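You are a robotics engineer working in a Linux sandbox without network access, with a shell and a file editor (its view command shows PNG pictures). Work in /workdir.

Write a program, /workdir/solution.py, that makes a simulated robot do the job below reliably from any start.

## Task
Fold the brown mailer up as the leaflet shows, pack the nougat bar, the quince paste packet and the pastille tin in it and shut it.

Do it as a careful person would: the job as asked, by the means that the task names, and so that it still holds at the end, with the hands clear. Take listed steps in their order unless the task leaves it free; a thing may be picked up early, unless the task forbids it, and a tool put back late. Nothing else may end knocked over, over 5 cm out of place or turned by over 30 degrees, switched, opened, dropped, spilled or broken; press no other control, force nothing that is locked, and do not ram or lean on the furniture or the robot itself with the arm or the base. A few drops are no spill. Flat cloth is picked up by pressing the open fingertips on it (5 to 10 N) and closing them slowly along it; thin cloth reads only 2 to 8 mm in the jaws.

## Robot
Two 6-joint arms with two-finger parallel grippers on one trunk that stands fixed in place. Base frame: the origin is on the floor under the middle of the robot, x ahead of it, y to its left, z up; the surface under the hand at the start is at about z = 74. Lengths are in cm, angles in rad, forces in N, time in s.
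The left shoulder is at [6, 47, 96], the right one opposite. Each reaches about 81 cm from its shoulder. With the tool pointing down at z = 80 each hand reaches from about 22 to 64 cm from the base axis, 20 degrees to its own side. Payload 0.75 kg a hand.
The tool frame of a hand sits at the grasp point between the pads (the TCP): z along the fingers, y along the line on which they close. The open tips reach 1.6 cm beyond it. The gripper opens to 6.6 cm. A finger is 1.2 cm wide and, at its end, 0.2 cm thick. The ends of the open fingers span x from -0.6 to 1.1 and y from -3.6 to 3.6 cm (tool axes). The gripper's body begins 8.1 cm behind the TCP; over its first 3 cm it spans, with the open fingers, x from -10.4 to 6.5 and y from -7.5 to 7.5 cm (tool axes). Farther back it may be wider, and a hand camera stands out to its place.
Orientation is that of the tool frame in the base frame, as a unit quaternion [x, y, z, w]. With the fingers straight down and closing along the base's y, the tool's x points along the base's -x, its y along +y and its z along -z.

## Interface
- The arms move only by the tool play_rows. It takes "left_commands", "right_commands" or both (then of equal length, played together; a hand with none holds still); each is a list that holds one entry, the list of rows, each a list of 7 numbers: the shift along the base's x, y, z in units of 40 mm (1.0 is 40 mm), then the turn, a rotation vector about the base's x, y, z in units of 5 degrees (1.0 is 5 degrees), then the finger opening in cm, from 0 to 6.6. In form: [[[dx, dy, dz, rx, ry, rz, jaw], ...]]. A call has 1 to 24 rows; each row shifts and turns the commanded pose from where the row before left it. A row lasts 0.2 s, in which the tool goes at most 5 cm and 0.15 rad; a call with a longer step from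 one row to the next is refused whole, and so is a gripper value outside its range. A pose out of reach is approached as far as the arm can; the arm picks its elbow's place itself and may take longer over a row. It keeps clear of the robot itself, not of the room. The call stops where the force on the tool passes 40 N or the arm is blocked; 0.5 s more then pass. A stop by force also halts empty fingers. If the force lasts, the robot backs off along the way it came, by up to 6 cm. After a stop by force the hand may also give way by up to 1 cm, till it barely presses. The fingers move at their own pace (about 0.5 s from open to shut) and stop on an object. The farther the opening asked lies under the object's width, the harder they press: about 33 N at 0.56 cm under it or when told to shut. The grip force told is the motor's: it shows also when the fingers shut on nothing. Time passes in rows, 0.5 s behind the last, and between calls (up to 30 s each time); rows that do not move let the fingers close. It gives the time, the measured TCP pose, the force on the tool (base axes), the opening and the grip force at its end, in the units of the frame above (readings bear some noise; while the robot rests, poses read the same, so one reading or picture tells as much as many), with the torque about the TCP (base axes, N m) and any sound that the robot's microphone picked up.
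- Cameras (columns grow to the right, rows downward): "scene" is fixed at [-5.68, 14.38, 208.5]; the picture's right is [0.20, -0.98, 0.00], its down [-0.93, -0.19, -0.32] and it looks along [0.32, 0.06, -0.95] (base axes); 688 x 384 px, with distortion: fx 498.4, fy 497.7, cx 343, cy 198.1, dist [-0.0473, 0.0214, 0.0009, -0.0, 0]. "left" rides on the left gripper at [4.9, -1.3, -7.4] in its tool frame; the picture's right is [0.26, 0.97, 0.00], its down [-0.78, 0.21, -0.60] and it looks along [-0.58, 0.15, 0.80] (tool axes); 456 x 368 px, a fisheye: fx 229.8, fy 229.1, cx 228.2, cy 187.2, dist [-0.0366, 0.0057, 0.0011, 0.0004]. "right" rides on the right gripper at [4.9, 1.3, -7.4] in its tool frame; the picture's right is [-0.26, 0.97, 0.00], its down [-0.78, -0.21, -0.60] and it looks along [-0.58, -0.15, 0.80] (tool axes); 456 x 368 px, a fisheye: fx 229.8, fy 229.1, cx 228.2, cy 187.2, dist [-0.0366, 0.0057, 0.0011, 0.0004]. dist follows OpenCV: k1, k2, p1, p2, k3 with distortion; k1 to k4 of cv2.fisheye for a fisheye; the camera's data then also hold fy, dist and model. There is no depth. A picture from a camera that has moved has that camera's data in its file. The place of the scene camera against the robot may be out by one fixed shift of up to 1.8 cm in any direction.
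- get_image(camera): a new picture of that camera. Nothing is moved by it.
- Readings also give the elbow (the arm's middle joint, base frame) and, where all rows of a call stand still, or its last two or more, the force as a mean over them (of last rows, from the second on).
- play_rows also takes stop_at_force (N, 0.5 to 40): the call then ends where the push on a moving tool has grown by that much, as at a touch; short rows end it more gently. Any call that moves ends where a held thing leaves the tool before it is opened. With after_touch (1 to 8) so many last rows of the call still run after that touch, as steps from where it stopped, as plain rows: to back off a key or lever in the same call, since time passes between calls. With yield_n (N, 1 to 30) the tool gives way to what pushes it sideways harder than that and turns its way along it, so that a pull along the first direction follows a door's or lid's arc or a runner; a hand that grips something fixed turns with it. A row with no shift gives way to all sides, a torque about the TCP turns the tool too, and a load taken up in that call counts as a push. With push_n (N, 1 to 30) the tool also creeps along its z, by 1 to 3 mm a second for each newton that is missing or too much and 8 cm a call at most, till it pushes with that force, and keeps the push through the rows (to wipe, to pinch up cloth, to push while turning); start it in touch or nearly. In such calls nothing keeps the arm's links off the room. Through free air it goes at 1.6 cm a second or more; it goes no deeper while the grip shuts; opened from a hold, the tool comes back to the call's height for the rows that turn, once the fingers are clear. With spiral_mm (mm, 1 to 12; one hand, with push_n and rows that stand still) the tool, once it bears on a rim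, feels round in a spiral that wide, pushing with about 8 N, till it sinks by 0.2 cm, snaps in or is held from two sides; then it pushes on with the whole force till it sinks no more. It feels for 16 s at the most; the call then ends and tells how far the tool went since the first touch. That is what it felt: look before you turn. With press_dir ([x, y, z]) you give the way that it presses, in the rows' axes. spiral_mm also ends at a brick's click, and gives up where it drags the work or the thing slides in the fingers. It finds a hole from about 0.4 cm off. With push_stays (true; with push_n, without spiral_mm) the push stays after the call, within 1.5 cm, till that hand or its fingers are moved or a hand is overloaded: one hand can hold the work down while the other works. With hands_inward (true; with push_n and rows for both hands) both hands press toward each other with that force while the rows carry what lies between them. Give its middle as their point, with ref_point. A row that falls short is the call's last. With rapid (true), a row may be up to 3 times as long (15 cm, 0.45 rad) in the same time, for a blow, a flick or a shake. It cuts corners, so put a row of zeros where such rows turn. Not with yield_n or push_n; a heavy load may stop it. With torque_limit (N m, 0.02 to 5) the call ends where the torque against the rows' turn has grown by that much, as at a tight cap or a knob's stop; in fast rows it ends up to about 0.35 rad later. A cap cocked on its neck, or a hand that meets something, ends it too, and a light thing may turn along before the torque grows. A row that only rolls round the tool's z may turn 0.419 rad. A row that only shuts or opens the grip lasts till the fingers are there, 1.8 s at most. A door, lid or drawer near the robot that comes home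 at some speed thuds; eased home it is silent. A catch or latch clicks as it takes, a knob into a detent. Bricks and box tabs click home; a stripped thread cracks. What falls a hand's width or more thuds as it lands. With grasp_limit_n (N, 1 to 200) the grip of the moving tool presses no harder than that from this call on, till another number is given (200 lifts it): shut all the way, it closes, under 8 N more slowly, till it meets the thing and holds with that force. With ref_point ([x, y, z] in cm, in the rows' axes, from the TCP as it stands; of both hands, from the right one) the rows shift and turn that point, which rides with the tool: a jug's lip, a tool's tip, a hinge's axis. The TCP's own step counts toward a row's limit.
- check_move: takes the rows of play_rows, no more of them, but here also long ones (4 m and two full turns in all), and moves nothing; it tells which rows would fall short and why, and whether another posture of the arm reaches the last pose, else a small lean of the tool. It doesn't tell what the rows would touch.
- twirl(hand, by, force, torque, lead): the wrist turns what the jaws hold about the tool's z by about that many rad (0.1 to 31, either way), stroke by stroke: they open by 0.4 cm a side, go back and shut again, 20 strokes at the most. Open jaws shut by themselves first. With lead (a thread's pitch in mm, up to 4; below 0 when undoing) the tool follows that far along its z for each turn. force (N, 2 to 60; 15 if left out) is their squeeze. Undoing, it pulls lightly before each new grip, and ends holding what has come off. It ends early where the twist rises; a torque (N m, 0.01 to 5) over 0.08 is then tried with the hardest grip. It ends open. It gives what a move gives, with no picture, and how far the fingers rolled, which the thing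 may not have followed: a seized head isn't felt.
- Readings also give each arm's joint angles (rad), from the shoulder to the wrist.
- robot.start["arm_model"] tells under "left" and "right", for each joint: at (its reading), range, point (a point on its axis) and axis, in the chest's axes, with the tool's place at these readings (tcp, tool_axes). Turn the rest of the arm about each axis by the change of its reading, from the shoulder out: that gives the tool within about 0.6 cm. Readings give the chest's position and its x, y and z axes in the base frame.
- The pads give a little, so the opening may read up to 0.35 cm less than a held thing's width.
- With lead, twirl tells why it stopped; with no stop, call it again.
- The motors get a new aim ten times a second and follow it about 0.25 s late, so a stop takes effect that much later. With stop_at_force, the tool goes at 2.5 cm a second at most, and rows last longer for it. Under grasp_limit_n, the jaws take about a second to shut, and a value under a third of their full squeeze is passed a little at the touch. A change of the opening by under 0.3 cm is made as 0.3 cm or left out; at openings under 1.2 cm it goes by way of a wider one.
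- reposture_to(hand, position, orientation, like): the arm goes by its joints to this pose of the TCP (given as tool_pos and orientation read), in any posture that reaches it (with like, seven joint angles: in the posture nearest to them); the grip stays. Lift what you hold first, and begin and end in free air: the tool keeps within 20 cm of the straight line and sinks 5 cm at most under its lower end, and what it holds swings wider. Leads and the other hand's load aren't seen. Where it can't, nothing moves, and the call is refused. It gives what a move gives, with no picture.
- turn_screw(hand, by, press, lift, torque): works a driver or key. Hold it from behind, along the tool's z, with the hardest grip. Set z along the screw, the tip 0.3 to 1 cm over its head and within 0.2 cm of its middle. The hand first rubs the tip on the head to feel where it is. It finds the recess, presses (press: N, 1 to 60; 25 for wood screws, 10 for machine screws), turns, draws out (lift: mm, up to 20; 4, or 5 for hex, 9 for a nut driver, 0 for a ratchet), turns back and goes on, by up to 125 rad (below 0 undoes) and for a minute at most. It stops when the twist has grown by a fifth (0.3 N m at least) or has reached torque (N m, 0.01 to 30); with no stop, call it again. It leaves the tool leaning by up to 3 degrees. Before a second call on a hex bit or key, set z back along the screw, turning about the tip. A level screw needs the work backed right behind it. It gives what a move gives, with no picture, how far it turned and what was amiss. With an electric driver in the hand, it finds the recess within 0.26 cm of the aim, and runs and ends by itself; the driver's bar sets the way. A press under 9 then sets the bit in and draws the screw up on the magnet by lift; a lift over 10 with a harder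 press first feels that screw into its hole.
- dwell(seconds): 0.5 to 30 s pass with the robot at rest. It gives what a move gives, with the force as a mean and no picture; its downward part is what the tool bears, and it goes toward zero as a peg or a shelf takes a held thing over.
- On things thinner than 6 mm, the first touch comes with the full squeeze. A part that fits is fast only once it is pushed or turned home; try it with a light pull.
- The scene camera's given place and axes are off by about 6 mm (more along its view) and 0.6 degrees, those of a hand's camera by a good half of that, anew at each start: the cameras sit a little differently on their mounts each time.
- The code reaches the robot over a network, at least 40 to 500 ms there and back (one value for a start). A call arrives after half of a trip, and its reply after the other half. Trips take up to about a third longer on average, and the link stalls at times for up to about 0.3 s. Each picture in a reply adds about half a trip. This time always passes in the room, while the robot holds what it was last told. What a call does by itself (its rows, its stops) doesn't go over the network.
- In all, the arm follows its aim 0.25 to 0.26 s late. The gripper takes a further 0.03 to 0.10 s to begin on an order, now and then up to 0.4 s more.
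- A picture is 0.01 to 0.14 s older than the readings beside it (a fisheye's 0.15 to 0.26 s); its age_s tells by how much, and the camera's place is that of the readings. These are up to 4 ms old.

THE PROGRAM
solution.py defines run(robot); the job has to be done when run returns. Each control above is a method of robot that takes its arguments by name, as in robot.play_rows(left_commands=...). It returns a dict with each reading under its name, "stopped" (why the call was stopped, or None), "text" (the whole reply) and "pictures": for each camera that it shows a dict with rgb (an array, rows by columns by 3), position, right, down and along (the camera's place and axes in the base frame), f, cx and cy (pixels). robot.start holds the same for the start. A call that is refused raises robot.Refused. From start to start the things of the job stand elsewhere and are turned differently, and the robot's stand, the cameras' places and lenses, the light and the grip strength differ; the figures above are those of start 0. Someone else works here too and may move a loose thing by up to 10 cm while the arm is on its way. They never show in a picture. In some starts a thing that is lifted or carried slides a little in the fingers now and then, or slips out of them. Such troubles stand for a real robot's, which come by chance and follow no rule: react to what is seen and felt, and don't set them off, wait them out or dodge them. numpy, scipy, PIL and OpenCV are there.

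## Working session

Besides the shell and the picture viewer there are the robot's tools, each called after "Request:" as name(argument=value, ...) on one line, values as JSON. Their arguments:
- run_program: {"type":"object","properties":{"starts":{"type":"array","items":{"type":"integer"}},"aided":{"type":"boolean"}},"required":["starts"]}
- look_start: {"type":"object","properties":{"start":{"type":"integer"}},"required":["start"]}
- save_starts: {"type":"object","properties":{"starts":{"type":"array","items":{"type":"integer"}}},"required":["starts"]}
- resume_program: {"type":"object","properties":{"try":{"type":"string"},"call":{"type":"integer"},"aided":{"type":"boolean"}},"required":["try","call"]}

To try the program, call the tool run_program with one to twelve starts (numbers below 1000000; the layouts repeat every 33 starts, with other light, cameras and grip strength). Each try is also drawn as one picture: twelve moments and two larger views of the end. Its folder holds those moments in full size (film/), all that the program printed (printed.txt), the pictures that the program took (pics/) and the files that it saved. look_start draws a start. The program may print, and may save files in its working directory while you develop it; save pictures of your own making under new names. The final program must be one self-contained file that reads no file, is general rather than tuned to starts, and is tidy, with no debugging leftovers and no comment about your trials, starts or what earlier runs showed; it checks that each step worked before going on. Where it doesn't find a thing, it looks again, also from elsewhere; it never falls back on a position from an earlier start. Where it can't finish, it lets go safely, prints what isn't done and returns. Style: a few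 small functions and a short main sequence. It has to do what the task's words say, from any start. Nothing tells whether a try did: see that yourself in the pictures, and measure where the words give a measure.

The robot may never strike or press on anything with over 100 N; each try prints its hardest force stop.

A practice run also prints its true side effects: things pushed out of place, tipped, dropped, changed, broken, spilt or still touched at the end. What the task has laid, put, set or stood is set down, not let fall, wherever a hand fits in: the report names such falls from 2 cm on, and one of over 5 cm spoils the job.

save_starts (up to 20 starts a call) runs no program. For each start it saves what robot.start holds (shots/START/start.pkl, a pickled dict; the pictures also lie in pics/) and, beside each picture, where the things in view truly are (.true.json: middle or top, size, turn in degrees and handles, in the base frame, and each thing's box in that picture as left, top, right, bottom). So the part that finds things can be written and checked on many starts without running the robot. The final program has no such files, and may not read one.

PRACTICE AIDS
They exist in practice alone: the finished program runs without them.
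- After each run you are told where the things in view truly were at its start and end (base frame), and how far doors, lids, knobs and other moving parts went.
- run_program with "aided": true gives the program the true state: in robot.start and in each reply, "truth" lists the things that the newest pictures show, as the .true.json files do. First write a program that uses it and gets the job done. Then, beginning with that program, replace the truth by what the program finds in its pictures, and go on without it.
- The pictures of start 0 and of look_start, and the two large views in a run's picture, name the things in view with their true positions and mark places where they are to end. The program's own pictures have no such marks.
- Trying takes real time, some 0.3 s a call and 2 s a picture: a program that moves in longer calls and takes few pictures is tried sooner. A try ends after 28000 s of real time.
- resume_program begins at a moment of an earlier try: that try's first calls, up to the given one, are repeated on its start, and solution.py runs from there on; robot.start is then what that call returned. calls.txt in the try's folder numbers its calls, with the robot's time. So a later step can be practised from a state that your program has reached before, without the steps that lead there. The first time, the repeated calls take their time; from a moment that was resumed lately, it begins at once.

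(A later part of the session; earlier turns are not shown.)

```bash
cd /workdir; ls; wc -l motion.py vision.py hands.py steps.py dev.py exp.py; ls runs | tail -15
```

```text
build.py
cam.py
comp.py
dev.py
es.py
ev.py
exp.py
exp2.py
exp_.py
exp_main.py
fake.py
fing.py
fing2.py
fing3.py
fitfric.py
fitk.py
hands.py
jt.py
kin.py
l.sh
lg.sh
lib0.py
lk.py
loc.py
log.txt
look1.py
mk.py
mont.py
motion.py
old
parts
pics
pnp.py
prim.py
rp.py
rq.py
runs
shots
sim.py
solution.py
start0
steps.py
sv.py
tmp
top.py
tr.py
vision.py
vt.py
vt2.py
  240 motion.py
  374 vision.py
  170 hands.py
  676 steps.py
   73 dev.py
   23 exp.py
 1556 total
042_start25
042_start27
042_start28
043_start16
043_start33
043_start34
043_start37
043_start43
043_start54
043_start58
043_start62
043_start63
043_start64
043_start73
043_start98
```

```bash
cd /workdir; cat steps.py
```

```text
FLAT = {**dict.fromkeys(CREASES, 0.0), 'pose': np.zeros(4)}


def ramp(a, *knots):
    """Interpolate in a table whose first column is a."""
    return [np.interp(a, [k[0] for k in knots], column) for column in list(zip(*knots))[1:]]


def riding(panel, point, R, angles):
    """Where a point and axes given on the flat blank go when the creases take these angles."""
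    S, t = fold({**FLAT, **angles})[panel]
    return S @ point + t, S @ R


def achieve(b, what, step, hand, least={}, now={}, tries=3):
    """Repeat a step till it ends well and the creases are found beyond `least`; `now` is where it should leave them."""
    for b.again in range(tries):
        print('--', what, b.again, round(b.t))  #dev
        try:
            step(b, hand)
            fault = None
        except Failed as why:
            fault = why
            b.show('fault', hand, peek=True)  #dev
            b.back_off()
        b.survey(now)
        b.show('out', hand)  #dev
        if not fault and all(b.x[name] > angle for name, angle in least.items()):
            return
        print(f'{what}: {fault or "not far enough"}')
    raise Failed(f'could not {what}')


def glimpse(b, name):
    """A good as the camera that shows it best finds it, or None."""
    found = [find_good(b.view(camera), b.x, name) for camera in ('scene', *HANDS)]
    return min(filter(None, found), key=lambda f: f[2], default=None)


def seek(b, name):
    """A good's middle and turn; if no camera shows it, the hands look from above the table."""
    for spot in (None, (36, 28), (44, 14), (28, 20), (30, 46)):
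        if spot:
            b.hover(*spot)
        if found := glimpse(b, name):
            return found[:2]
    raise Failed(f'the {name} is not to be seen')


def choose_grip(b, *places):
    """A hand, and its axes at each place (middle, turn), for holding a good across its width as upright as can be."""
    for tilt in (0, 12, -12, 25, -25, 40, -40):
        for hand in sorted(HANDS, key=lambda h: SIDE[h] * places[0][0][1]):
            options = [[R for R in (turn(Z, yaw + flip) @ tool((1, 0), tilt, X) for flip in (0, 180))
                        if all(b.arm[hand].fits(np.r_[middle[:2], z], R) for z in (max(middle[2], TABLE + 0.4), TABLE + 15))]
                       for middle, yaw in places]
            if all(options):
                return hand, *(min(Rs, key=lambda R: np.abs((middle + BULK @ R.T)[:, 0] - 38).max())
                               for Rs, (middle, _) in zip(options, places))
    return None


def pick_up(b, name, middle, turned, goal, yaw):
    """Close in on a good and grip it; gives the hand, and its axes for the goal."""
    for leeway in (1, 1, 1.5, 2.5):
        middle = np.r_[middle[:2], TABLE + 0.45]
        if not (grip := choose_grip(b, (middle, turned), (goal, yaw))):
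            break
        hand, R, S = grip
        b.hover(34, 36, [OTHER[hand]], X)
        b.travel({hand: [(middle + 14.5 * Z, R, 6.6), (middle + 8 * Z,)]})
        seen = find_good(b.view(hand), b.x, name)
        print('  good', name, hand, middle[:2], round(turned), seen and (seen[0][:2], round(seen[1]), round(float(seen[2]), 1)), b.truth.get(name, {}).get('centre'), b.truth.get(name, {}).get('yaw'))  #dev
        if seen and seen[2] < leeway and apart(seen[0], middle) < 3 and abs(off := (seen[1] - turned + 90) % 180 - 90) < 12:
            middle[:2] = seen[0][:2]
            b.move({hand: [(middle + 4 * Z, turn(Z, off) @ R), (middle,)]}, step=1.5, rest=1, stop_at_force=25)
            b.grip(hand, 0, grasp_limit_n=7, rest=4)
            b.show(f'gripped {b.arm[hand].opening}', hand)  #dev
            b.move({hand: [(middle + 2 * Z,), (middle + 9.5 * Z,), (np.minimum(middle + 9.5 * Z, (48, 99, 99)),)]}, free=True)
            return hand, S
        b.move({hand: [(middle + 14.5 * Z,)]}, free=True)
        middle, turned = seen[:2] if seen else seek(b, name)
    raise Failed(f'the {name} could not be taken where it lies')


def set_down(b, name, goal, hand, R):
    """Bring a good to a goal, low and, once the box stands, from the side; tells whether the fingers kept it."""
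    arm, goal, above = b.arm[hand], goal + 0.55 * Z, np.r_[goal[:2], TABLE + 10]
    if arm.opening > 1:
        b.travel({hand: [(above - 21 * SIDE[hand] * Y * bool(b.latched), R, 0)]})
    if arm.opening > 1:
        b.move({hand: [(above,)]}, rest=1, free=True)
    if held := arm.opening > 1:
        b.move({hand: [(goal + 2.5 * Z,), (goal,)]}, step=1.5, rest=1, may_stop=True)
    b.grip(hand, GOODS[name][1] + 0.9, grasp_limit_n=200, rest=1)
    b.show(f'set {held} {b.truth.get(name, {}).get("centre")} {goal}', hand)  #dev
    b.move({hand: [(np.r_[arm.aim[0][:2], TABLE + 15],)]}, free=True)
    return held


def leaning(b, hand, tip):
    """The waypoint that puts the shut fingertips on a point, leaning as the reach asks."""
    out = (tip - b.arm[hand].points[0])[:2]
    return tip, tool(out, *ramp(np.linalg.norm(out), (28, -20), (44, 0), (56, 20), (70, 39)), -X), 0


def draw_along(b, tracks, force):
    """Press the fingertips down at the start of their tracks and draw them along; gives where they got to."""
    paths = {h: [leaning(b, h, tip) for tip in track] for h, track in tracks.items()}
    b.travel({h: [(p[0][0] + 8 * Z, p[0][1], 0), (p[0][0] + 2 * Z,)] for h, p in paths.items()})
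    b.move({h: [(p[0][0] + 0.6 * Z,), p[0], (*p[0], -force * Z), *((*w, 3.5 * unit(p[-1][0] - p[0][0]) - force * Z) for w in p)]
            for h, p in paths.items()}, step=1.5, rest=1, may_stop=True)
    tips = {h: b.arm[h].pose()[0] for h in paths}
    b.move({h: [(p, None, None, 0 * Z), (p + 2 * Z,), (p + 10 * Z, None, 6.6)] for h, p in tips.items()}, free=True, may_stop=True)
    return tips


def nudge(b, middle, deeper):
    """Slide a good that is too far or too near for a grip, with a light touch on its top."""
    hand = min(HANDS, key=lambda h: apart(middle, b.arm[h].points[0]))
    way = (b.arm[hand].points[0] - middle) * (1, 1, 0)
    way, height = (way - 56.5 * unit(way), 0.35) if np.linalg.norm(way) > 58 else (9 * X, 0.1)
    top = np.r_[middle[:2], TABLE + THICK + height - deeper]
    b.hover(34, 36, [OTHER[hand]], X)
    draw_along(b, {hand: np.linspace(top, top + way, 18)}, 4)


def carry(b, name, goal, yaw):
    """Take a good to a goal, by way of the middle if no one hand reaches both; fetch it again if it gets lost."""
    relay = np.array([41, 0, TABLE + CARD])
    for attempt in range(9):
        middle, turned = seek(b, name)
        if apart(middle, goal) < (5 if b.latched else 2.5):
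            return
        stop = next((p for p in [goal] + [relay] * (not b.latched) if choose_grip(b, (middle, turned), (p, yaw))), None)
        try:
            if stop is None:
                nudge(b, middle, 0.2 * min(attempt, 4))
                b.show(f'nudged {b.truth.get(name, {}).get("centre")}', 'left', peek=True)  #dev
            elif not set_down(b, name, stop, *pick_up(b, name, middle, turned, stop, yaw)):
                print(f'the {name} is not in the fingers')
            elif stop is goal and not ((seen := glimpse(b, name)) and seen[2] < 1 and apart(seen[0], goal) > 9):
                return
        except Failed as why:
            print(why)
            b.back_off()
    raise Failed(f'could not carry the {name}')


def clear_room(b):
    """Move the goods that lie where the blank is to go to free places, the nearest one first."""
    places = {name: seek(b, name)[0] for name in GOODS}
    for name in sorted(GOODS, key=lambda n: places[n][0]):
        if abs(places[name][1]) < 29:
            spot = min(b.site.parking, key=lambda s: apart(s, places[name]) + 100 * sum(apart(s, p) < 9 for n, p in places.items() if n != name))
            places[name] = np.array([*spot, TABLE])
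            carry(b, name, places[name], 0)


SPOTS = ('outer', 14, 0), ('outer', 11, 0), ('back ear', 12, 9), ('wing', 11, 18.5), ('inner', 19, 0), ('front ear', 12, -9)


def drag(b, goal):
    """Slide the blank toward a pose, with a fingertip on a flat panel on each side of it."""
    def track(hand, panel, u, v):
        tips = [p[:3] + turn(Z, p[3]) @ (SIDE[hand] * u, v, 0.4) for p in poses]
        flat = fold(b.x)[f'{hand} {panel}'][0][2, 2] > 0.99
        if flat and all(p[1] - p[0] < b.site.edge and b.arm[hand].fits(*leaning(b, hand, p)[:2]) for p in tips[::5]):
            return tips

    for share in (1.08, 0.75, 0.5, 0.25):
        poses = np.linspace(b.x['pose'], b.x['pose'] + share * (goal - b.x['pose']), 6)
        tracks = {h: next(filter(None, (track(h, *spot) for spot in SPOTS)), None) for h in HANDS}
        if all(tracks.values()):
            break
    else:
        raise Failed('the blank is out of reach')
    print('  drag', share, [((t[0] - poses[0, :3]) @ b.axes(h))[:2].round() for h, t in tracks.items()], b.x['pose'])  #dev
    b.away(*filter(b.holds, HANDS))
    tips = draw_along(b, tracks, 6)
    b.x['pose'] = poses[np.argmin([sum(apart(tracks[h][k], tips[h]) for h in HANDS) for k in range(6)])]
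    b.look(*HANDS)


def slide(b, goal):
    """Slide the box to a pose by a finished side wall."""
    hand = b.latched[0]
    steady(b, hand)
    b.go(hand, (None, None, None, 0 * Z))
    b.x['pose'] = goal
    b.go(hand, ((9, -0.5, 3), ASTRIDE), step=1.5, rest=1)
    b.let_go(hand)
    b.survey()


def shift(b, goal):
    """Bring the mailer to a pose."""
    for _ in range(2 if b.latched else 6):
        if np.all(np.abs(b.x['pose'] - goal) < (0.8, 1.2, 1, 2.5)):
            return
        (slide if b.latched else drag)(b, goal)
    if np.any(np.abs(b.x['pose'] - goal) > (2, 3, 1, 6)):
        raise Failed('the mailer does not slide into place')


def lay_out(b, _):
    """Make room, and bring the blank to where both hands reach it."""
    clear_room(b)
    b.survey()
    shift(b, b.site.flap)
    b.calibrate()


def lift_edge(b, hand, panel, edge, out, lean, top, squeeze, press, slide=0.5):
    """Crease a flat panel: one fingertip presses at the crease, the other nips the free edge, and the hand rolls up.

    The jaws stay wide only with the panel between them; it then keeps about 0.4 of the roll."""
    arm, out = b.arm[hand], np.array([*out, 0.0])
    edge, axis = np.array([*edge, 0.55 * np.sin(np.radians(lean))]), np.cross(out, Z)
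    along = axis * np.sign(axis @ (-1, 1, 0))
    R = tool(along[:2], lean, -along)

    def outer(d, z, a):
        return finger(edge + d * out + z * Z, turn(axis, a) @ R, 6.6, out)

    def rolled(a):
        eased = np.interp(a, (6, top), (1, min(1, 20 / press)))
        return *finger(edge - 6.6 * out + CARD * Z, turn(axis, a) @ R, 6.3, -out)[:2], 4, eased * push

    b.away(OTHER[hand])
    b.fly(hand, outer(1, 6, -5), outer(0.7, 1.5, -5))
    b.look(hand)
    b.go(hand, outer(0.7, 0.8, -6), outer(0.7, 0, -6), (None, None, None, -2 * Z), outer(-slide, 0, -5), step=0.5, grasp_limit_n=squeeze)
    edge += out * min(0, (b.at(hand) - outer(0, 0, -5)[0]) @ out)
    b.go(hand, (*outer(-0.3, 0, -3), -9 * Z), (None, None, 6.2), angle=0.03, rest=2)
    b.log('shut', hand, edge, out)  #dev
    push = -np.clip(9 + press - arm.force[2], 4, 24) * Z
    b.go(hand, (None, None, None, push), *map(rolled, (0, 1.5, 3, 6, top)), angle=0.05, may_stop=True)
    b.log(f'top {squeeze} {press}', hand, edge, out, True)  #dev
    b.x[panel] = 0.41 * np.degrees(np.arcsin(abs(arm.pose()[1][2, 1]))) * (arm.opening > 4.8)
    if b.x[panel]:
        b.go(hand, (None, None, None, 0.5 * push), may_stop=True)
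        b.grip(hand, 6.6, grasp_limit_n=200)
    p = b.at(hand)
    b.go(hand, (None, None, None, 0 * Z), (p + 0.2 * out + 0.5 * Z,), may_stop=True)
    if press > 22:                          # card clings to a fingertip that has pressed so hard
        b.hold(OTHER[hand], 4, 1, tool((-1, 0), 38), 16)
    b.go(hand, (p + 0.5 * out + 2 * Z,), (p + 2 * out + 6 * Z, None, 6.6), free=True, grasp_limit_n=200)
    b.away(hand)
    b.away(OTHER[hand])


def crease_flap(b, hand):
    shift(b, b.site.flap if hand == 'left' else FAR)
    lift_edge(b, hand, hand + ' inner', (22.92, 0), (1, 0), 8, 44, *((5, 20), (6, 21), (4, 18))[b.again % 3])


def crease_wing(b, hand):
    shift(b, b.site.wing)
    lift_edge(b, hand, hand + ' wing', (13.9, 18.3), (1, 0), 36, 36, *((4, 18), (6, 21), (5, 18))[b.again % 3])


def crease_front(b, hand):
    shift(b, FAR)
    lift_edge(b, hand, 'front', (6, -12.1), (0, -1), 30, 42, *((12, 26), (14, 26), (12, 23), (16, 28))[b.again % 4], 0.8)


def fold_front(b, hand):
    """Get a finger under the front wall and fold it far over, so that it springs back to upright."""
    def behind(a):
        r, low, tilt, jaw = ramp(a, (8, 6.1, 0.3, 8, 6.6), (20, 6.1, 1.2, 8, 6.6), (45, 6.2, 1.3, 8, 6.6), (70, 5.6, 0.3, 10, 5),
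                                 (110, 5, 0, 15, 3), (150, 5.3, 0, 15, 2.2))
        p = polar(r, a) + polar(CARD / 2, a - 90) - (0, low)
        return finger((3.5, -5.65 - p[0], p[1] + CARD / 2), turn(Y, 27) @ tool((0, 1), tilt, X), jaw, -Y)

    if b.x['front'] < 30:
        achieve(b, 'crease the front wall', crease_front, hand, {'front': 10}, tries=8)
    shift(b, FAR)
    b.hold(OTHER[hand], -0.3, 2.6, tool((-1, 0), 38), 20)
    start = 8 if b.x['front'] < 45 else b.x['front'] - 20
    p, R, jaw = behind(start)
    b.fly(hand, (p + (0, -1.1, 7), R, jaw), (p + (0, -1.1, 1.5),))
    b.go(hand, (p - 1.1 * Y,), *map(behind, np.linspace(start, 95, 8)), step=1.2)
    b.show('front 95', hand, peek=True)  #dev
    b.go(hand, *map(behind, np.linspace(95, 153, 6)), (None, None, None, (0, 2.5, -5)), step=1, rest=3, may_stop=True)
    b.show('front max', hand, peek=True)  #dev
    b.wait(14)
    b.go(hand, (None, None, None, 0 * Z), *map(behind, (130, 105, 80)), step=2)
    b.away(*HANDS)


GRIP = np.array([10.2, 16.3, CARD / 2]), turn(Z, 10) @ tool((-1, 0), 90)    # on the wing


def carried(back, lid, wing):
    return riding('right wing', *GRIP, {'back': back, 'lid': lid, 'right wing': wing})


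def take_wing(b, hand):
    """Pinch a wing, which stands a little off the table or, after a try that fell short, in the air."""
    p, R = carried(0, 0, 40)

    def under(u, z):
        return finger((u, p[1] + (u - p[0]) * R[1, 2] / R[0, 2], z), R, 6.6, X)

    if b.x['back'] < 12:
        b.fly(hand, under(15.4, 4), under(14.9, 1.6))
        b.go(hand, under(14.6, 0.5), under(13.2, 0.5), under(p[0] + 0.6, 0.9), step=0.9)
        b.go(hand, (p, R, 0), step=0.7, rest=2)
    else:
        p, R = carried(b.x['back'], b.x['lid'], max(25, b.x[hand + ' wing']))
        b.fly(hand, (p - 7 * R[:, 2], R, 6))
        b.go(hand, (p,), step=1.5)
        b.grip(hand, 0, rest=2)
    b.show(f'pinch {b.arm[hand].opening}', hand)  #dev
    b.check_pinch(hand, 'wing')


def fold_back(b, hand):
    """Carry the lid forward by its wing, which folds the back wall far over."""
    if b.again and b.x['back'] < 12:
        achieve(b, 'crease a wing', crease_wing, hand, {hand + ' wing': 9}, tries=6)
    shift(b, b.site.back)
    b.hold(OTHER[hand], -3, -2.2, tool((-0.6, 1), 15, Y), 22)
< truncated lines 325-328 >
... for a in np.linspace(max(0, b.x['back']), 136, 15)],
         (None, None, None, (0, -2, -6)), step=1.5, rest=3, may_stop=True)
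    b.show('back max', hand, peek=True)  #dev
    b.wait(12)
    b.go(hand, (*carried(120, -72, 10), None, 0 * Z), carried(104, -58, 10), carried(88, -42, 10), step=2)
    b.let_go(hand, 4.5)
    b.away(*HANDS)


ASTRIDE = tool((0, 1), 22)                  # one finger on each side of a side wall


def steady(b, hand):
    """Keep the box on the table with this hand: by its side wall once that is finished, else by the bottom."""
    if b.holds(hand):
        return
    if hand in b.latched:
        b.fly(hand, ((9, -3.5, 10.5), ASTRIDE, 4), ((9, -2.3, 7.5),))
        b.go(hand, ((9, -0.5, 3),), step=1.5)
        b.grip(hand, 0, rest=1)
        b.check_pinch(hand, 'side wall')
        b.go(hand, (None, None, None, -17 * Z), rest=1, may_stop=True)
    else:
        b.hold(hand, 2.2, -2.2, tool((-1, 0), 28, X), 22)
    b.show(f'steady {b.arm[hand].opening}', hand)  #dev
    b.look(OTHER[hand])


def fold_ears(b, hand):
    """Sweep the ears of one side inward with the shut fingers; w is 1 at the back and -1 at the front."""
    def behind(a):
        r, z = ramp(a, (30, 3.6, 1.6), (80, 3.6, 2.2), (160, 3.1, 1.3))
        p = polar(r, a) + polar(0.7 if a < 60 else 0.35, a - 90)
        return (9 + p[0], w * (5.65 - p[1]), z), tool((-1, 0.2 + 0.2 * w), 45, (0, -1, 0.3 + 0.3 * w)), 0

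    shift(b, FAR)
    steady(b, OTHER[hand])
    for w, wall in ((1, 'back'), (-1, 'front')):
        ear = b.x[f'{hand} {wall} ear']
        if ear <= 66:
            v = w * (8 + 4 / np.tan(np.radians(b.x[wall] - 4)) - 0.09 * min(0, ear))
            b.fly(hand, ((18, v, 8), *behind(0)[1:]), ((16.5, v, 2),))
            b.go(hand, ((12.6, v, 1.6),), *map(behind, np.linspace(0, 170, 15)), step=1.5, rest=1, may_stop=True)
            b.show('ear', hand, peek=True, at=(5, 0, 3), zoom=1.4)  #dev
            b.go(hand, behind(145), behind(120), behind(90), ((14, w * 2.5, 2.5),), ((19, w * 2.5, 6),), free=True)


def on_flap(outer, bend, along):
    """A place (u, z) on the outside of the inner wall, `along` from its crease."""
    return ((9.33, CARD / 2) + polar(6.51, outer) + polar(0.66, outer + bend / 2) + polar(along, outer + bend)
            + polar(CARD / 2, outer + bend - 90))


def round_wall(r, a):
    """The waypoint that puts the shut fingertips at this distance and angle from the outer wall's crease."""
    u, z = polar(r, a)
    return (9.5 + u, 0, z + CARD / 2), tool((-1, 0), 48), 0


def raise_wall(b, hand):
    """Get under the flap's edge and swing it up; then push the outer wall itself upright, and let it spring back."""
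    steady(b, OTHER[hand])
    chord = np.linalg.norm(on_flap(0, b.x[hand + ' top'] + b.x[hand + ' inner'], 6.42) - (9.5, 0))
    arc = [round_wall(chord - d, a) for d, a in ((0.6, 2.5), (1.2, 10), (1.6, 22), (2, 36), (2.3, 50), (2.4, 65), (2.4, 80))]
    b.fly(hand, round_wall(18, 40))
    b.fly(hand, round_wall(17, 15), round_wall(16, 7))
    b.go(hand, round_wall(14.5, 2.3), *arc, step=1)
    b.show('swung', hand, peek=True)  #dev
    b.go(hand, round_wall(11, 60), round_wall(11.5, 30), round_wall(9, 11), round_wall(7, 12))
    b.go(hand, *[round_wall(5.5, a) for a in (17, 30, 45, 60, 75, 88, 97)], step=1.1, may_stop=True)
    b.show('pushed', hand, peek=True)  #dev
    b.go(hand, round_wall(5.6, 80), round_wall(5.6, 55), round_wall(12, 35), free=True)


def hold_front(b, hand):
    """Pinch the front wall from above, stand it upright and press the box on the table with it."""
    def grip(off, a):
        R = turn(X, 90) @ tool((-1, 0), 12, X)
        return riding('front', (2, -9.4, CARD / 2) - off * R[:, 2], R, {'front': a})

    a = (b.x['front'] + 90) / 2
    b.fly(hand, (*grip(10, a), 4.5), grip(5, a))
    b.go(hand, grip(0, a), step=1.5)
    b.grip(hand, 0, rest=2)
    b.check_pinch(hand, 'front wall')
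    b.go(hand, (*grip(0, 93), None, -14 * Z), rest=1)
    b.show('front held', hand, peek=True)  #dev


def hold_back(b, hand):
    """Pinch the back wall from the side, across its flat ear, and stand it upright."""
    def grip(off, a):
        R = turn(X, -90) @ tool((-1, 0), 54, X)
        return riding('back', (7.6, 8.5, CARD / 2) - off * R[:, 2] * (1.2, 0.7, 0), R, {'back': a})

    a = b.x['back']
    p, R = grip(8, a)
    b.fly(hand, (p + (2, 0, 4), R, 5), (p,))
    b.go(hand, grip(0, a), step=1.5)
    b.grip(hand, 0, rest=2)
    b.check_pinch(hand, 'back wall')
    b.go(hand, (None, None, None, -5 * Z), (*grip(0, (a + 90) / 2), None, -9 * Z), grip(0, 91), angle=0.07, rest=2)
    b.show('upright', hand, peek=True, eye=(-18, -40, 30), at=(-9, 0, 6))  #dev


def square_up(b, hand):
    """Have this hand hold the back wall upright; the other keeps the box in place meanwhile."""
    b.away(*HANDS)
    b.survey()
    hold_front(b, OTHER[hand])
    b.look(hand, now={'front': 90})
    hold_back(b, hand)
    b.let_go(OTHER[hand])
    b.away(OTHER[hand])
    b.look(OTHER[hand], now={'front': 86, 'back': 91})


def tips(P, Q):
    """The waypoint that puts the inner fingertip at P and the outer at Q, both given as (u, z)."""
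    d = np.subtract(Q, P)
    tilt = np.degrees(np.arctan2(-d[1], d[0]))
    v, lean = ramp(tilt, (5, -0.5, 22), (28, 0, 0))
    return (P[0] + d[0] / 2, v, P[1] + d[1] / 2), turn(Y, tilt) @ tool((0, 1), lean), np.hypot(*d)


def roll(b, hand):
    """Carry the flap up, over and down with one finger while the other backs the outer wall; work the tabs to their slots."""
    path = [*(round_wall(5.7, a) for a in (55, 70, 86)), tips((10, 7.6), (10.6, 5.8))]
    for bend, along, z in ((45, 3, 5.8), (70, 3, 5.2), (95, 3, 4.7), (120, 3.5, 4), (148, 4.6, 2.9)):
        path.append(tips(on_flap(88, bend, along), polar(z, 88) + (9.5, CARD / 2)))
    b.fly(hand, round_wall(18, 40))
    b.fly(hand, round_wall(18, 22), round_wall(15, 9))
    b.go(hand, round_wall(9, 11), round_wall(7, 12), round_wall(5.6, 20), round_wall(5.6, 35), step=1.5)
    b.go(hand, *path, step=0.7, may_stop=True)
    b.state_of('rolled', hand, True)  #dev
    b.wait(0.5)
    b.go(hand, ((9, -0.5, 3.1), turn(Y, -3) @ ASTRIDE, 1.2), step=0.4, angle=0.03, may_stop=True)
    b.state_of('near', hand)  #dev
    b.grip(hand, 0, grasp_limit_n=8, rest=1)
    b.go(hand, ((9, -0.5, 2.4), None, None, -13 * Z), step=0.4, may_stop=True)
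    b.state_of('wiped', hand)  #dev
    b.go(hand, ((9.5, -0.5, 2.2), turn(Y, -15) @ ASTRIDE), angle=0.04, rest=4, grasp_limit_n=200, may_stop=True)
    b.state_of('turned', hand)  #dev
    b.let_go(hand, 3.2)
    b.state_of('off', hand, True)  #dev


def press_wall(b, hand, u, v, force):
    """Lay the shut fingers across the top of a side wall, with their tips at u and v, and press."""
    b.fly(hand, ((u + 1, v, 11), tool((-1, 0), 48), 0), ((u, v, 8.2),))
    b.go(hand, ((u, v, 6.3), None, None, -force * Z), step=0.7, rest=2, may_stop=True)
    b.state_of('pressed', hand)  #dev


def latch(b, hand):
    """Roll a side wall over its ears, and press till the tabs are heard to click."""
    if b.latched:
        steady(b, OTHER[hand])
    elif not (b.again and b.holds(OTHER[hand])):
        square_up(b, OTHER[hand])
    for _ in range(3):
        roll(b, hand)
        press_wall(b, hand, 7.2, 0, 14)
        b.go(hand, (None, None, None, 0 * Z), ((9, 0, 11),), free=True)
        if 'click' in b.heard:
            return


def draw_near(b, hand):
    """Slide the finished tray to where the hands reach round its lid."""
    if b.holds(hand):
        slide(b, NEAR)
    shift(b, NEAR)


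WING = np.array([8.25, 20.1, CARD / 2]), X, frame(turn(Z, 20) @ -X, -Z)     # of each of the lid's flaps: a point of
TUCK = np.array([3, 23.1, CARD / 2]), Y, frame(turn(Z, -45) @ -Y, Z)        # its crease, the way out, the tool's axes
UPRIGHT = -11                               # the lid's angle while its flaps are folded


def on_lid(flap, out, front, back, lid=UPRIGHT):
    """The waypoint that puts the fingertips this far out from a flap's crease and before the lid."""
    crease, way, R = flap
    return *riding('lid', crease + out * way + (front + back) / 2 * Z, R, {'back': 90, 'lid': lid}), front - back


def hold_lid(b, hand):
    """Pinch the lid across its wing, and stand it up."""
    lid = b.x['lid']
    b.fly(hand, on_lid(WING, 9, 3.3, -3.3, lid))
    b.go(hand, on_lid(WING, -2, 3.3, -3.3, lid), step=2)
    b.grip(hand, 0, rest=1)
    b.check_pinch(hand, 'lid')
    b.go(hand, (None, None, None, -3 * Z), *(on_lid(WING, -2, 0, 0, a) for a in np.linspace(lid, UPRIGHT, 4)),
         (None, None, None, -12 * Z), step=1.5, rest=1, may_stop=True)
    b.show(f'lid held {b.arm[hand].opening}', hand, peek=True, **LIDVIEW)  #dev


def bend_flap(b, hand, flap, radius, top):
    """Swing a flap forward with one finger, while the other stays behind the lid."""
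    def behind(a):
        return on_lid(flap, *(polar(radius, a) + polar(CARD / 2, a - 90)), -0.6)

    b.fly(hand, on_lid(flap, 10, -2, -2))
    b.go(hand, on_lid(flap, radius, -2, -2), *map(behind, np.linspace(0, top, 10)), step=1.3, may_stop=True)


def fold_wing(b, hand):
    """Fold a wing flat on the lid and keep the two pinched."""
    bend_flap(b, hand, WING, 3.6, 150)
    b.grip(hand, 0, rest=2)
    b.show(f'wing {b.arm[hand].opening}', hand, peek=True, **LIDVIEW)  #dev
    b.check_pinch(hand, 'folded wing', 0.33)


def fold_flaps(b, hand):
    """Crease both wings and the tuck, and then the lid itself, so that it stands forward."""
    other = OTHER[hand]
    hold_lid(b, hand)
    fold_wing(b, other)
    b.go(other, (None, None, None, -12 * Z), may_stop=True)
    b.let_go(hand, 5)
    b.go(hand, on_lid(WING, 10, 2.5, -2.5), free=True)
    fold_wing(b, hand)
    b.wait(12)
    b.let_go(hand, 6)
    bend_flap(b, hand, TUCK, 4.4, 110)
    b.show('tuck', hand, peek=True, **LIDVIEW)  #dev
    b.go(hand, on_lid(TUCK, 3, 3, -0.6), on_lid(TUCK, 8, 3, -0.6), free=True)
    b.away(hand)
    b.go(other, (None, None, None, -3 * Z), *(on_lid(WING, -2, 0, 0, a) for a in np.linspace(UPRIGHT, 52, 6)), may_stop=True)
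    b.wait(5)
    b.show('forward', other, peek=True, **LIDVIEW)  #dev
    b.go(other, on_lid(WING, -2, 0, 0, 35), on_lid(WING, -2, 0, 0, 18))
    b.let_go(other, 6)


def wedge(lid, tuck, off=0):
    """The waypoint that puts one fingertip on the lid and the other on its tuck."""
    place = fold({**FLAT, 'back': 89, 'lid': lid, 'tuck': tuck})
    P, Q = (place[n][0] @ (3, v, 0) + place[n][1] for n, v in (('lid', 20.1), ('tuck', 26.4)))
    R = turn(Q - P, *ramp(lid, (5, -55), (55, -10))) @ frame(np.cross(X, Q - P), Q - P)
    return (P + Q) / 2 - off * R[:, 2], R, np.linalg.norm(Q - P)


def pressing_lid(lid, pitch):
    """The waypoint that puts the rear one of the open fingers on the lid."""
    point, _ = riding('lid', (3, 20.1, 0), np.eye(3), {'back': 90, 'lid': lid})
    return finger(point, turn(X, pitch) @ tool((-1, 0), 10, X), 6, Y)


def tuck_in(b, hand):
    """Lower the lid with its tuck bent far enough to pass inside the front wall, and press it home."""
    lid, tuck, bent = b.x['lid'], b.x['tuck'], 122 + 5 * b.again
    press_wall(b, OTHER[hand], 7.7, -2.5, 15)
    if b.at(OTHER[hand])[2] < 5.8:
        raise Failed('the finger missed the side wall')
    b.look(hand)
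    b.fly(hand, wedge(lid, tuck, 6))
    b.go(hand, wedge(lid, tuck, 1), *(wedge(a, tuck) for a in np.linspace(lid, max(lid, 44), 7)),
         *(wedge(max(lid, 45), a) for a in np.linspace(tuck, bent, 4)), step=1.2, may_stop=True)
    b.show('wedged', hand, peek=True, **LIDVIEW)  #dev
    b.go(hand, wedge(57, bent), wedge(66, bent), step=1, may_stop=True)
    b.show('lid 66', hand, peek=True, **LIDVIEW)  #dev
    b.go(OTHER[hand], (None, None, None, 0 * Z), ((13, -2.5, 10),), free=True)
    b.go(hand, pressing_lid(68, 25), pressing_lid(80, 18), pressing_lid(91, 10), (None, None, None, -7 * Z), step=1, may_stop=True)
    b.show('home', hand, peek=True, **LIDVIEW)  #dev
    b.wait(12)
    b.away(*HANDS)


def prepare(b):
    views = b.calibrate()
    b.site = SITES[leaflet_side(views, b.x)]
    achieve(b, 'lay the blank out', lay_out, 'right', tries=4)


def crease_edges(b):
    """Raise the edges that a finger has to get under later."""
    achieve(b, 'crease the left flap', crease_flap, 'left', {'left inner': 11}, tries=6)
    achieve(b, 'crease a wing', crease_wing, b.site.lead, {b.site.lead + ' wing': 9}, tries=6)
    achieve(b, 'crease the right flap', crease_flap, 'right', {'right inner': 11}, tries=6)


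def front_wall(b):
    achieve(b, 'fold the front wall', fold_front, 'right', {'front': 77},
            {'front': 87, 'left front ear': -14, 'right front ear': -14}, 4)


def back_wall(b):
    achieve(b, 'fold the back wall', fold_back, b.site.lead, {'back': 60},
            {'front': 81, 'back': 72, 'lid': -44, b.site.lead + ' wing': 5}, 4)


def side_wall(b, hand):
    ears = {f'{hand} {wall} ear': 87 for wall in ('front', 'back')}
    seated = {**ears, 'front': 89, 'back': 89, hand + ' outer': 90, hand + ' top': 93, hand + ' inner': 86}
    achieve(b, f'fold the {hand} ears', fold_ears, hand, dict.fromkeys(ears, 66), ears, 6)
    achieve(b, f'raise the {hand} wall', raise_wall, hand, {hand + ' outer': 35}, {hand + ' outer': 50, hand + ' inner': 25}, 4)
    b.heard = ''
    achieve(b, f'latch the {hand} wall', latch, hand, {hand + ' outer': 80}, seated, 4)
    b.x.update(seated)
    b.latched.append(hand)
    if len(b.latched) == 1:
        b.let_go(OTHER[hand])
        b.survey()


def pack(b):
    """Stack the goods in the middle of the tray, where the fingers have room."""
    achieve(b, 'draw the tray near', draw_near, 'right')
    for layer, name in enumerate(('nougat bar', 'quince paste packet', 'pastille tin')):
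        carry(b, name, b.x['pose'][:3] + b.axes('right') @ (0, 0.2, CARD + layer * THICK), b.x['pose'][3])
        b.survey()
    b.show('packed', 'left')  #dev


def lid_flaps(b):
    achieve(b, 'fold the flaps of the lid', fold_flaps, 'left', {'tuck': 35, 'left wing': 75, 'right wing': 75},
            {'lid': 12, 'tuck': 55, 'left wing': 103, 'right wing': 103})


def shut(b):
    achieve(b, 'shut the lid', tuck_in, 'left', {'lid': 82}, {'lid': 90, 'tuck': 88}, 5)


STAGES = {
    'laying the blank out': prepare,
    'creasing its edges': crease_edges,
    'the front wall': front_wall,
    'the back wall': back_wall,
    'the right wall': lambda b: side_wall(b, 'right'),
    'the left wall': lambda b: side_wall(b, 'left'),
    'packing': pack,
    'the flaps of the lid': lid_flaps,
    'shutting the lid': shut}


def run(robot):
    b = Hands(robot)
    for k, stage in enumerate(STAGES.values()):
        try:
            stage(b)
        except (Failed, robot.Refused) as why:
            b.back_off()
            print(f'{why}. Not done: {", ".join(list(STAGES)[k:])}.')
            return
    print('The mailer is folded, packed and shut.')
LIDVIEW = dict(eye=(30, -30, 32), at=(0, 2, 10), zoom=1.1)  #dev
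```

```bash
cd /workdir; cat hands.py; sed -n 320,332p steps.py
```

```text
SIDE = {'left': -1, 'right': 1}
OTHER = {'left': 'right', 'right': 'left'}
WATCH = np.array([18.5, -1, 15])            # where a hand waits, in the mailer's frame


def pose(x, y, yaw):
    return np.array([x, y, TABLE, yaw])


NEAR = pose(33.5, -0.5, -90)                # poses of the mailer at which both hands reach what they work on
FAR = pose(38.7, 1, -93)

# What depends on the side of the leaflet: the hand that has room at a wing; the mailer's poses for creasing the left
# flap, creasing that wing and folding the back; the most that y - x is on the table; and places out of the blank's way.
Site = namedtuple('Site', 'lead flap wing back edge parking')
SITES = {
    'left': Site('right', pose(31.5, -0.3, -98), pose(31.5, -0.3, -98), FAR, np.inf,
                 ((48.5, -23), (42, 42), (31, 42), (42, 53), (31, 53))),
    'right': Site('left', pose(30, -2.5, -122), pose(31.5, 0.3, -82), pose(38.7, -1, -87), -23.5,
                  ((42, -46), (32, -53), (44, -55), (30, -40)))}


def tool(lean, tilt, eye=-Y):
    """Tool axes: the fingers lean `tilt` degrees off the vertical toward `lean`, the camera is on the side `eye`."""
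    z = unit([*lean, 0]) * np.sin(np.radians(tilt)) - Z * np.cos(np.radians(tilt))
    return frame(z, np.cross(z, eye))


def polar(r, deg):
    return r * np.array([np.cos(np.radians(deg)), np.sin(np.radians(deg))])


def apart(p, q):
    return np.hypot(p[0] - q[0], p[1] - q[1])


def finger(point, R, jaw, side):
    """The waypoint that puts the tip of the finger toward `side` on a point."""
    return np.asarray(point, float) - R[:, 1] * np.sign(R[:, 1] @ side) * jaw / 2, R, jaw


def placed(hand, path, at):
    """Waypoints in the base frame for a mailer at this pose. They are given for the right hand, and mirrored for the left."""
    B, out = turn(Z, at[3]) * [SIDE[hand], 1, 1], []
    for p, R, jaw, push in (tuple(w) + (None,) * (4 - len(w)) for w in path):
        out.append((None if p is None else at[:3] + B @ p,
                    None if R is None else B @ R * [1, SIDE[hand], 1], jaw, None if push is None else B @ push))
    return out


class Hands(Body):
    """Moves and looks in the mailer's frame."""

    def __init__(self, robot):
        super().__init__(robot)
        self.x = unknown()                  # the mailer's pose and creases, and the offsets of joints and cameras
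        self.tint = {camera: grey(picture) for camera, picture in robot.start['pictures'].items()}
        self.site = None                    # how the table is laid out
        self.latched = []                   # the sides whose walls are finished
        self.again = 0                      # how often the step in hand has been tried before

    def axes(self, hand):
        return turn(Z, self.x['pose'][3]) * [SIDE[hand], 1, 1]

    def at(self, hand):
        return (self.arm[hand].pose()[0] - self.x['pose'][:3]) @ self.axes(hand)

    def go(self, hand, *path, **how):
        self.move({hand: placed(hand, path, self.x['pose'])}, **how)

    def fly(self, hand, *path):
        self.travel({hand: placed(hand, path, self.x['pose'])})

    def wait(self, seconds):
        self.note(self.robot.dwell(seconds=seconds))

    def view(self, camera):
        reply = self.robot.get_image(camera=camera)
        self.heard += reply['text']
        return View(camera, reply['pictures'][camera], self.arm.get(camera), self.tint[camera])

    def look(self, *hands, now={}, offsets=(0,)):
        """Find the mailer again, from above and with these hands' cameras."""
        x, support = locate([self.view(camera) for camera in ('scene', *hands)], self.x, now, offsets)
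        if support < 100 + 60 * len(hands):
            raise Failed('the mailer is not where it should be')
        self.x = x

    def survey(self, now={}):
        """Take the free hands off the work and look at it; if it is not there, search from higher up."""
        free = [h for h in HANDS if not self.holds(h)]
        try:
            self.away(*free)
            self.look(*free, now=now)
        except Failed:
            self.back_off()
            self.hover(36, 26)
            self.look(*HANDS, now=now, offsets=[(x, y, 0, yaw) for x in (-9, 0, 9) for y in (-12, 0, 12) for yaw in (-30, 0, 30)])
            self.away(*HANDS)
            self.look(*HANDS, now=now)

    def calibrate(self):
        """Find the flat blank, and from pictures of it the offsets of the joints and the cameras; gives the pictures."""
        for higher in (0, 3, 6):
            x, views = dict(self.x), []
            for point, R in (((13, -3, 12), tool((-1, 0), 5)), ((17, 6, 7), tool((-1, 0), 40)),
                             ((14, 0, 10), tool((-1, 0.5), 15, X))):
                self.travel({h: placed(h, [(np.add(point, higher), R, 6.6)], pose(31.5, -0.3, -98)) for h in HANDS})
                views += [self.view(h) for h in HANDS]
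            above = self.view('scene')
            for hand in HANDS:
                x[hand + ' mount'] = camera_mount([v for v in views if v.name == hand])
            x['pose'] = find_blank([above, *views], x)
            x, support = fit(views, x, {'pose': [2, 2, 0.001, 4], 'left joints': 0.03, 'right joints': 0.03},
                             (30, 20, 12, 6, 3, 2.5))
            print('  calibrate', support)  #dev
            if support > 500:
                break
        else:
            raise Failed('the blank is not to be seen')
        for hand, arm in self.arm.items():
            arm.zero = x[hand + ' joints']
            arm.aim = arm.pose() + arm.aim[2:]
        self.x, _ = fit([above], x, {'scene': [1.3, 1.3, 1.3, 0.01, 0.01, 0.01]}, (16, 10, 6, 3, 2.5))
        return [above, *views]

    def hold(self, hand, u, v, R, force):
        """Press the card on the table with the shut fingers, and keep it so."""
        self.fly(hand, ((u, v, 10), R, 0), ((u, v, 3),))
        self.go(hand, ((u, v, 0.4),), (None, None, None, -force * Z), step=1.2)

    def holds(self, hand):
        return self.arm[hand].aim[3].any()

    def check_pinch(self, hand, what, least=0.1):
        if not least < self.arm[hand].opening < 1.6:
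            raise Failed(f'the {hand} hand has not got the {what}')

    def let_go(self, hand, jaw=4):
        """Open a pinch and draw the fingers off along themselves."""
        self.go(hand, (None, None, None, 0 * Z), may_stop=True)
        self.grip(hand, jaw, grasp_limit_n=200, rest=1)
        tip, R = self.arm[hand].aim[:2]
        self.move({hand: [(tip - 8 * R[:, 2],)]}, free=True)

    def back_off(self):
        """Free both hands from whatever they were at."""
        for hand, arm in self.arm.items():
            with suppress(Failed):
                if arm.opening < 6 or self.at(hand)[2] < 12:
                    self.let_go(hand, min(6.6, arm.opening + 2.5 * (arm.opening > 0.1)))

    def away(self, *hands):
        """Lift hands off the work, and take them to their own sides, from where their cameras see the mailer."""
        lifts = {}
        for hand in hands:
            tip, out = self.arm[hand].aim[0], self.axes(hand)[:, 0]
            if tip[2] < TABLE + 13 or self.holds(hand):
                lifts[hand] = [(None, None, None, 0 * Z), (tip + 0.3 * out + 1.5 * Z,), (tip + 2 * out + max(2, TABLE + 14 - tip[2]) * Z,)]
        with suppress(Failed):
            if lifts:
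                self.move(lifts, free=True)
        within = np.clip(self.x['pose'], pose(30, -9, -105), pose(42, 16, -75))
        paths = {h: placed(h, [(WATCH, tool((-1, 0), 22), 6.6)], within) for h in hands}
        if paths := {h: path for h, path in paths.items() if np.linalg.norm(self.arm[h].aim[0] - path[0][0]) > 2}:
            self.travel(paths)

    def hover(self, x, y, hands=HANDS, eye=-X):
        """Take hands high up to their own sides, where they are in nobody's way and see much of the table."""
        self.travel({h: [(np.array([x, -SIDE[h] * y, TABLE + 24]), tool((0, SIDE[h]), 12, eye), 6.6)] for h in hands})
    """Carry the lid forward by its wing, which folds the back wall far over."""
    if b.again and b.x['back'] < 12:
        achieve(b, 'crease a wing', crease_wing, hand, {hand + ' wing': 9}, tries=6)
    shift(b, b.site.back)
    b.hold(OTHER[hand], -3, -2.2, tool((-0.6, 1), 15, Y), 22)
    b.look(hand)
    take_wing(b, hand)
    knots = (0, 0, 40), (50, 0, 28), (68, 0, 20), (88, -8, -15), (107, -36, 3), (136, -82, 10)
    b.go(hand, *[carried(a, *ramp(a, *knots)) for a in np.linspace(max(0, b.x['back']), 136, 15)],
         (None, None, None, (0, -2, -6)), step=1.5, rest=3, may_stop=True)
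    b.show('back max', hand, peek=True)  #dev
    b.wait(12)
    b.go(hand, (*carried(120, -72, 10), None, 0 * Z), carried(104, -58, 10), carried(88, -42, 10), step=2)
```

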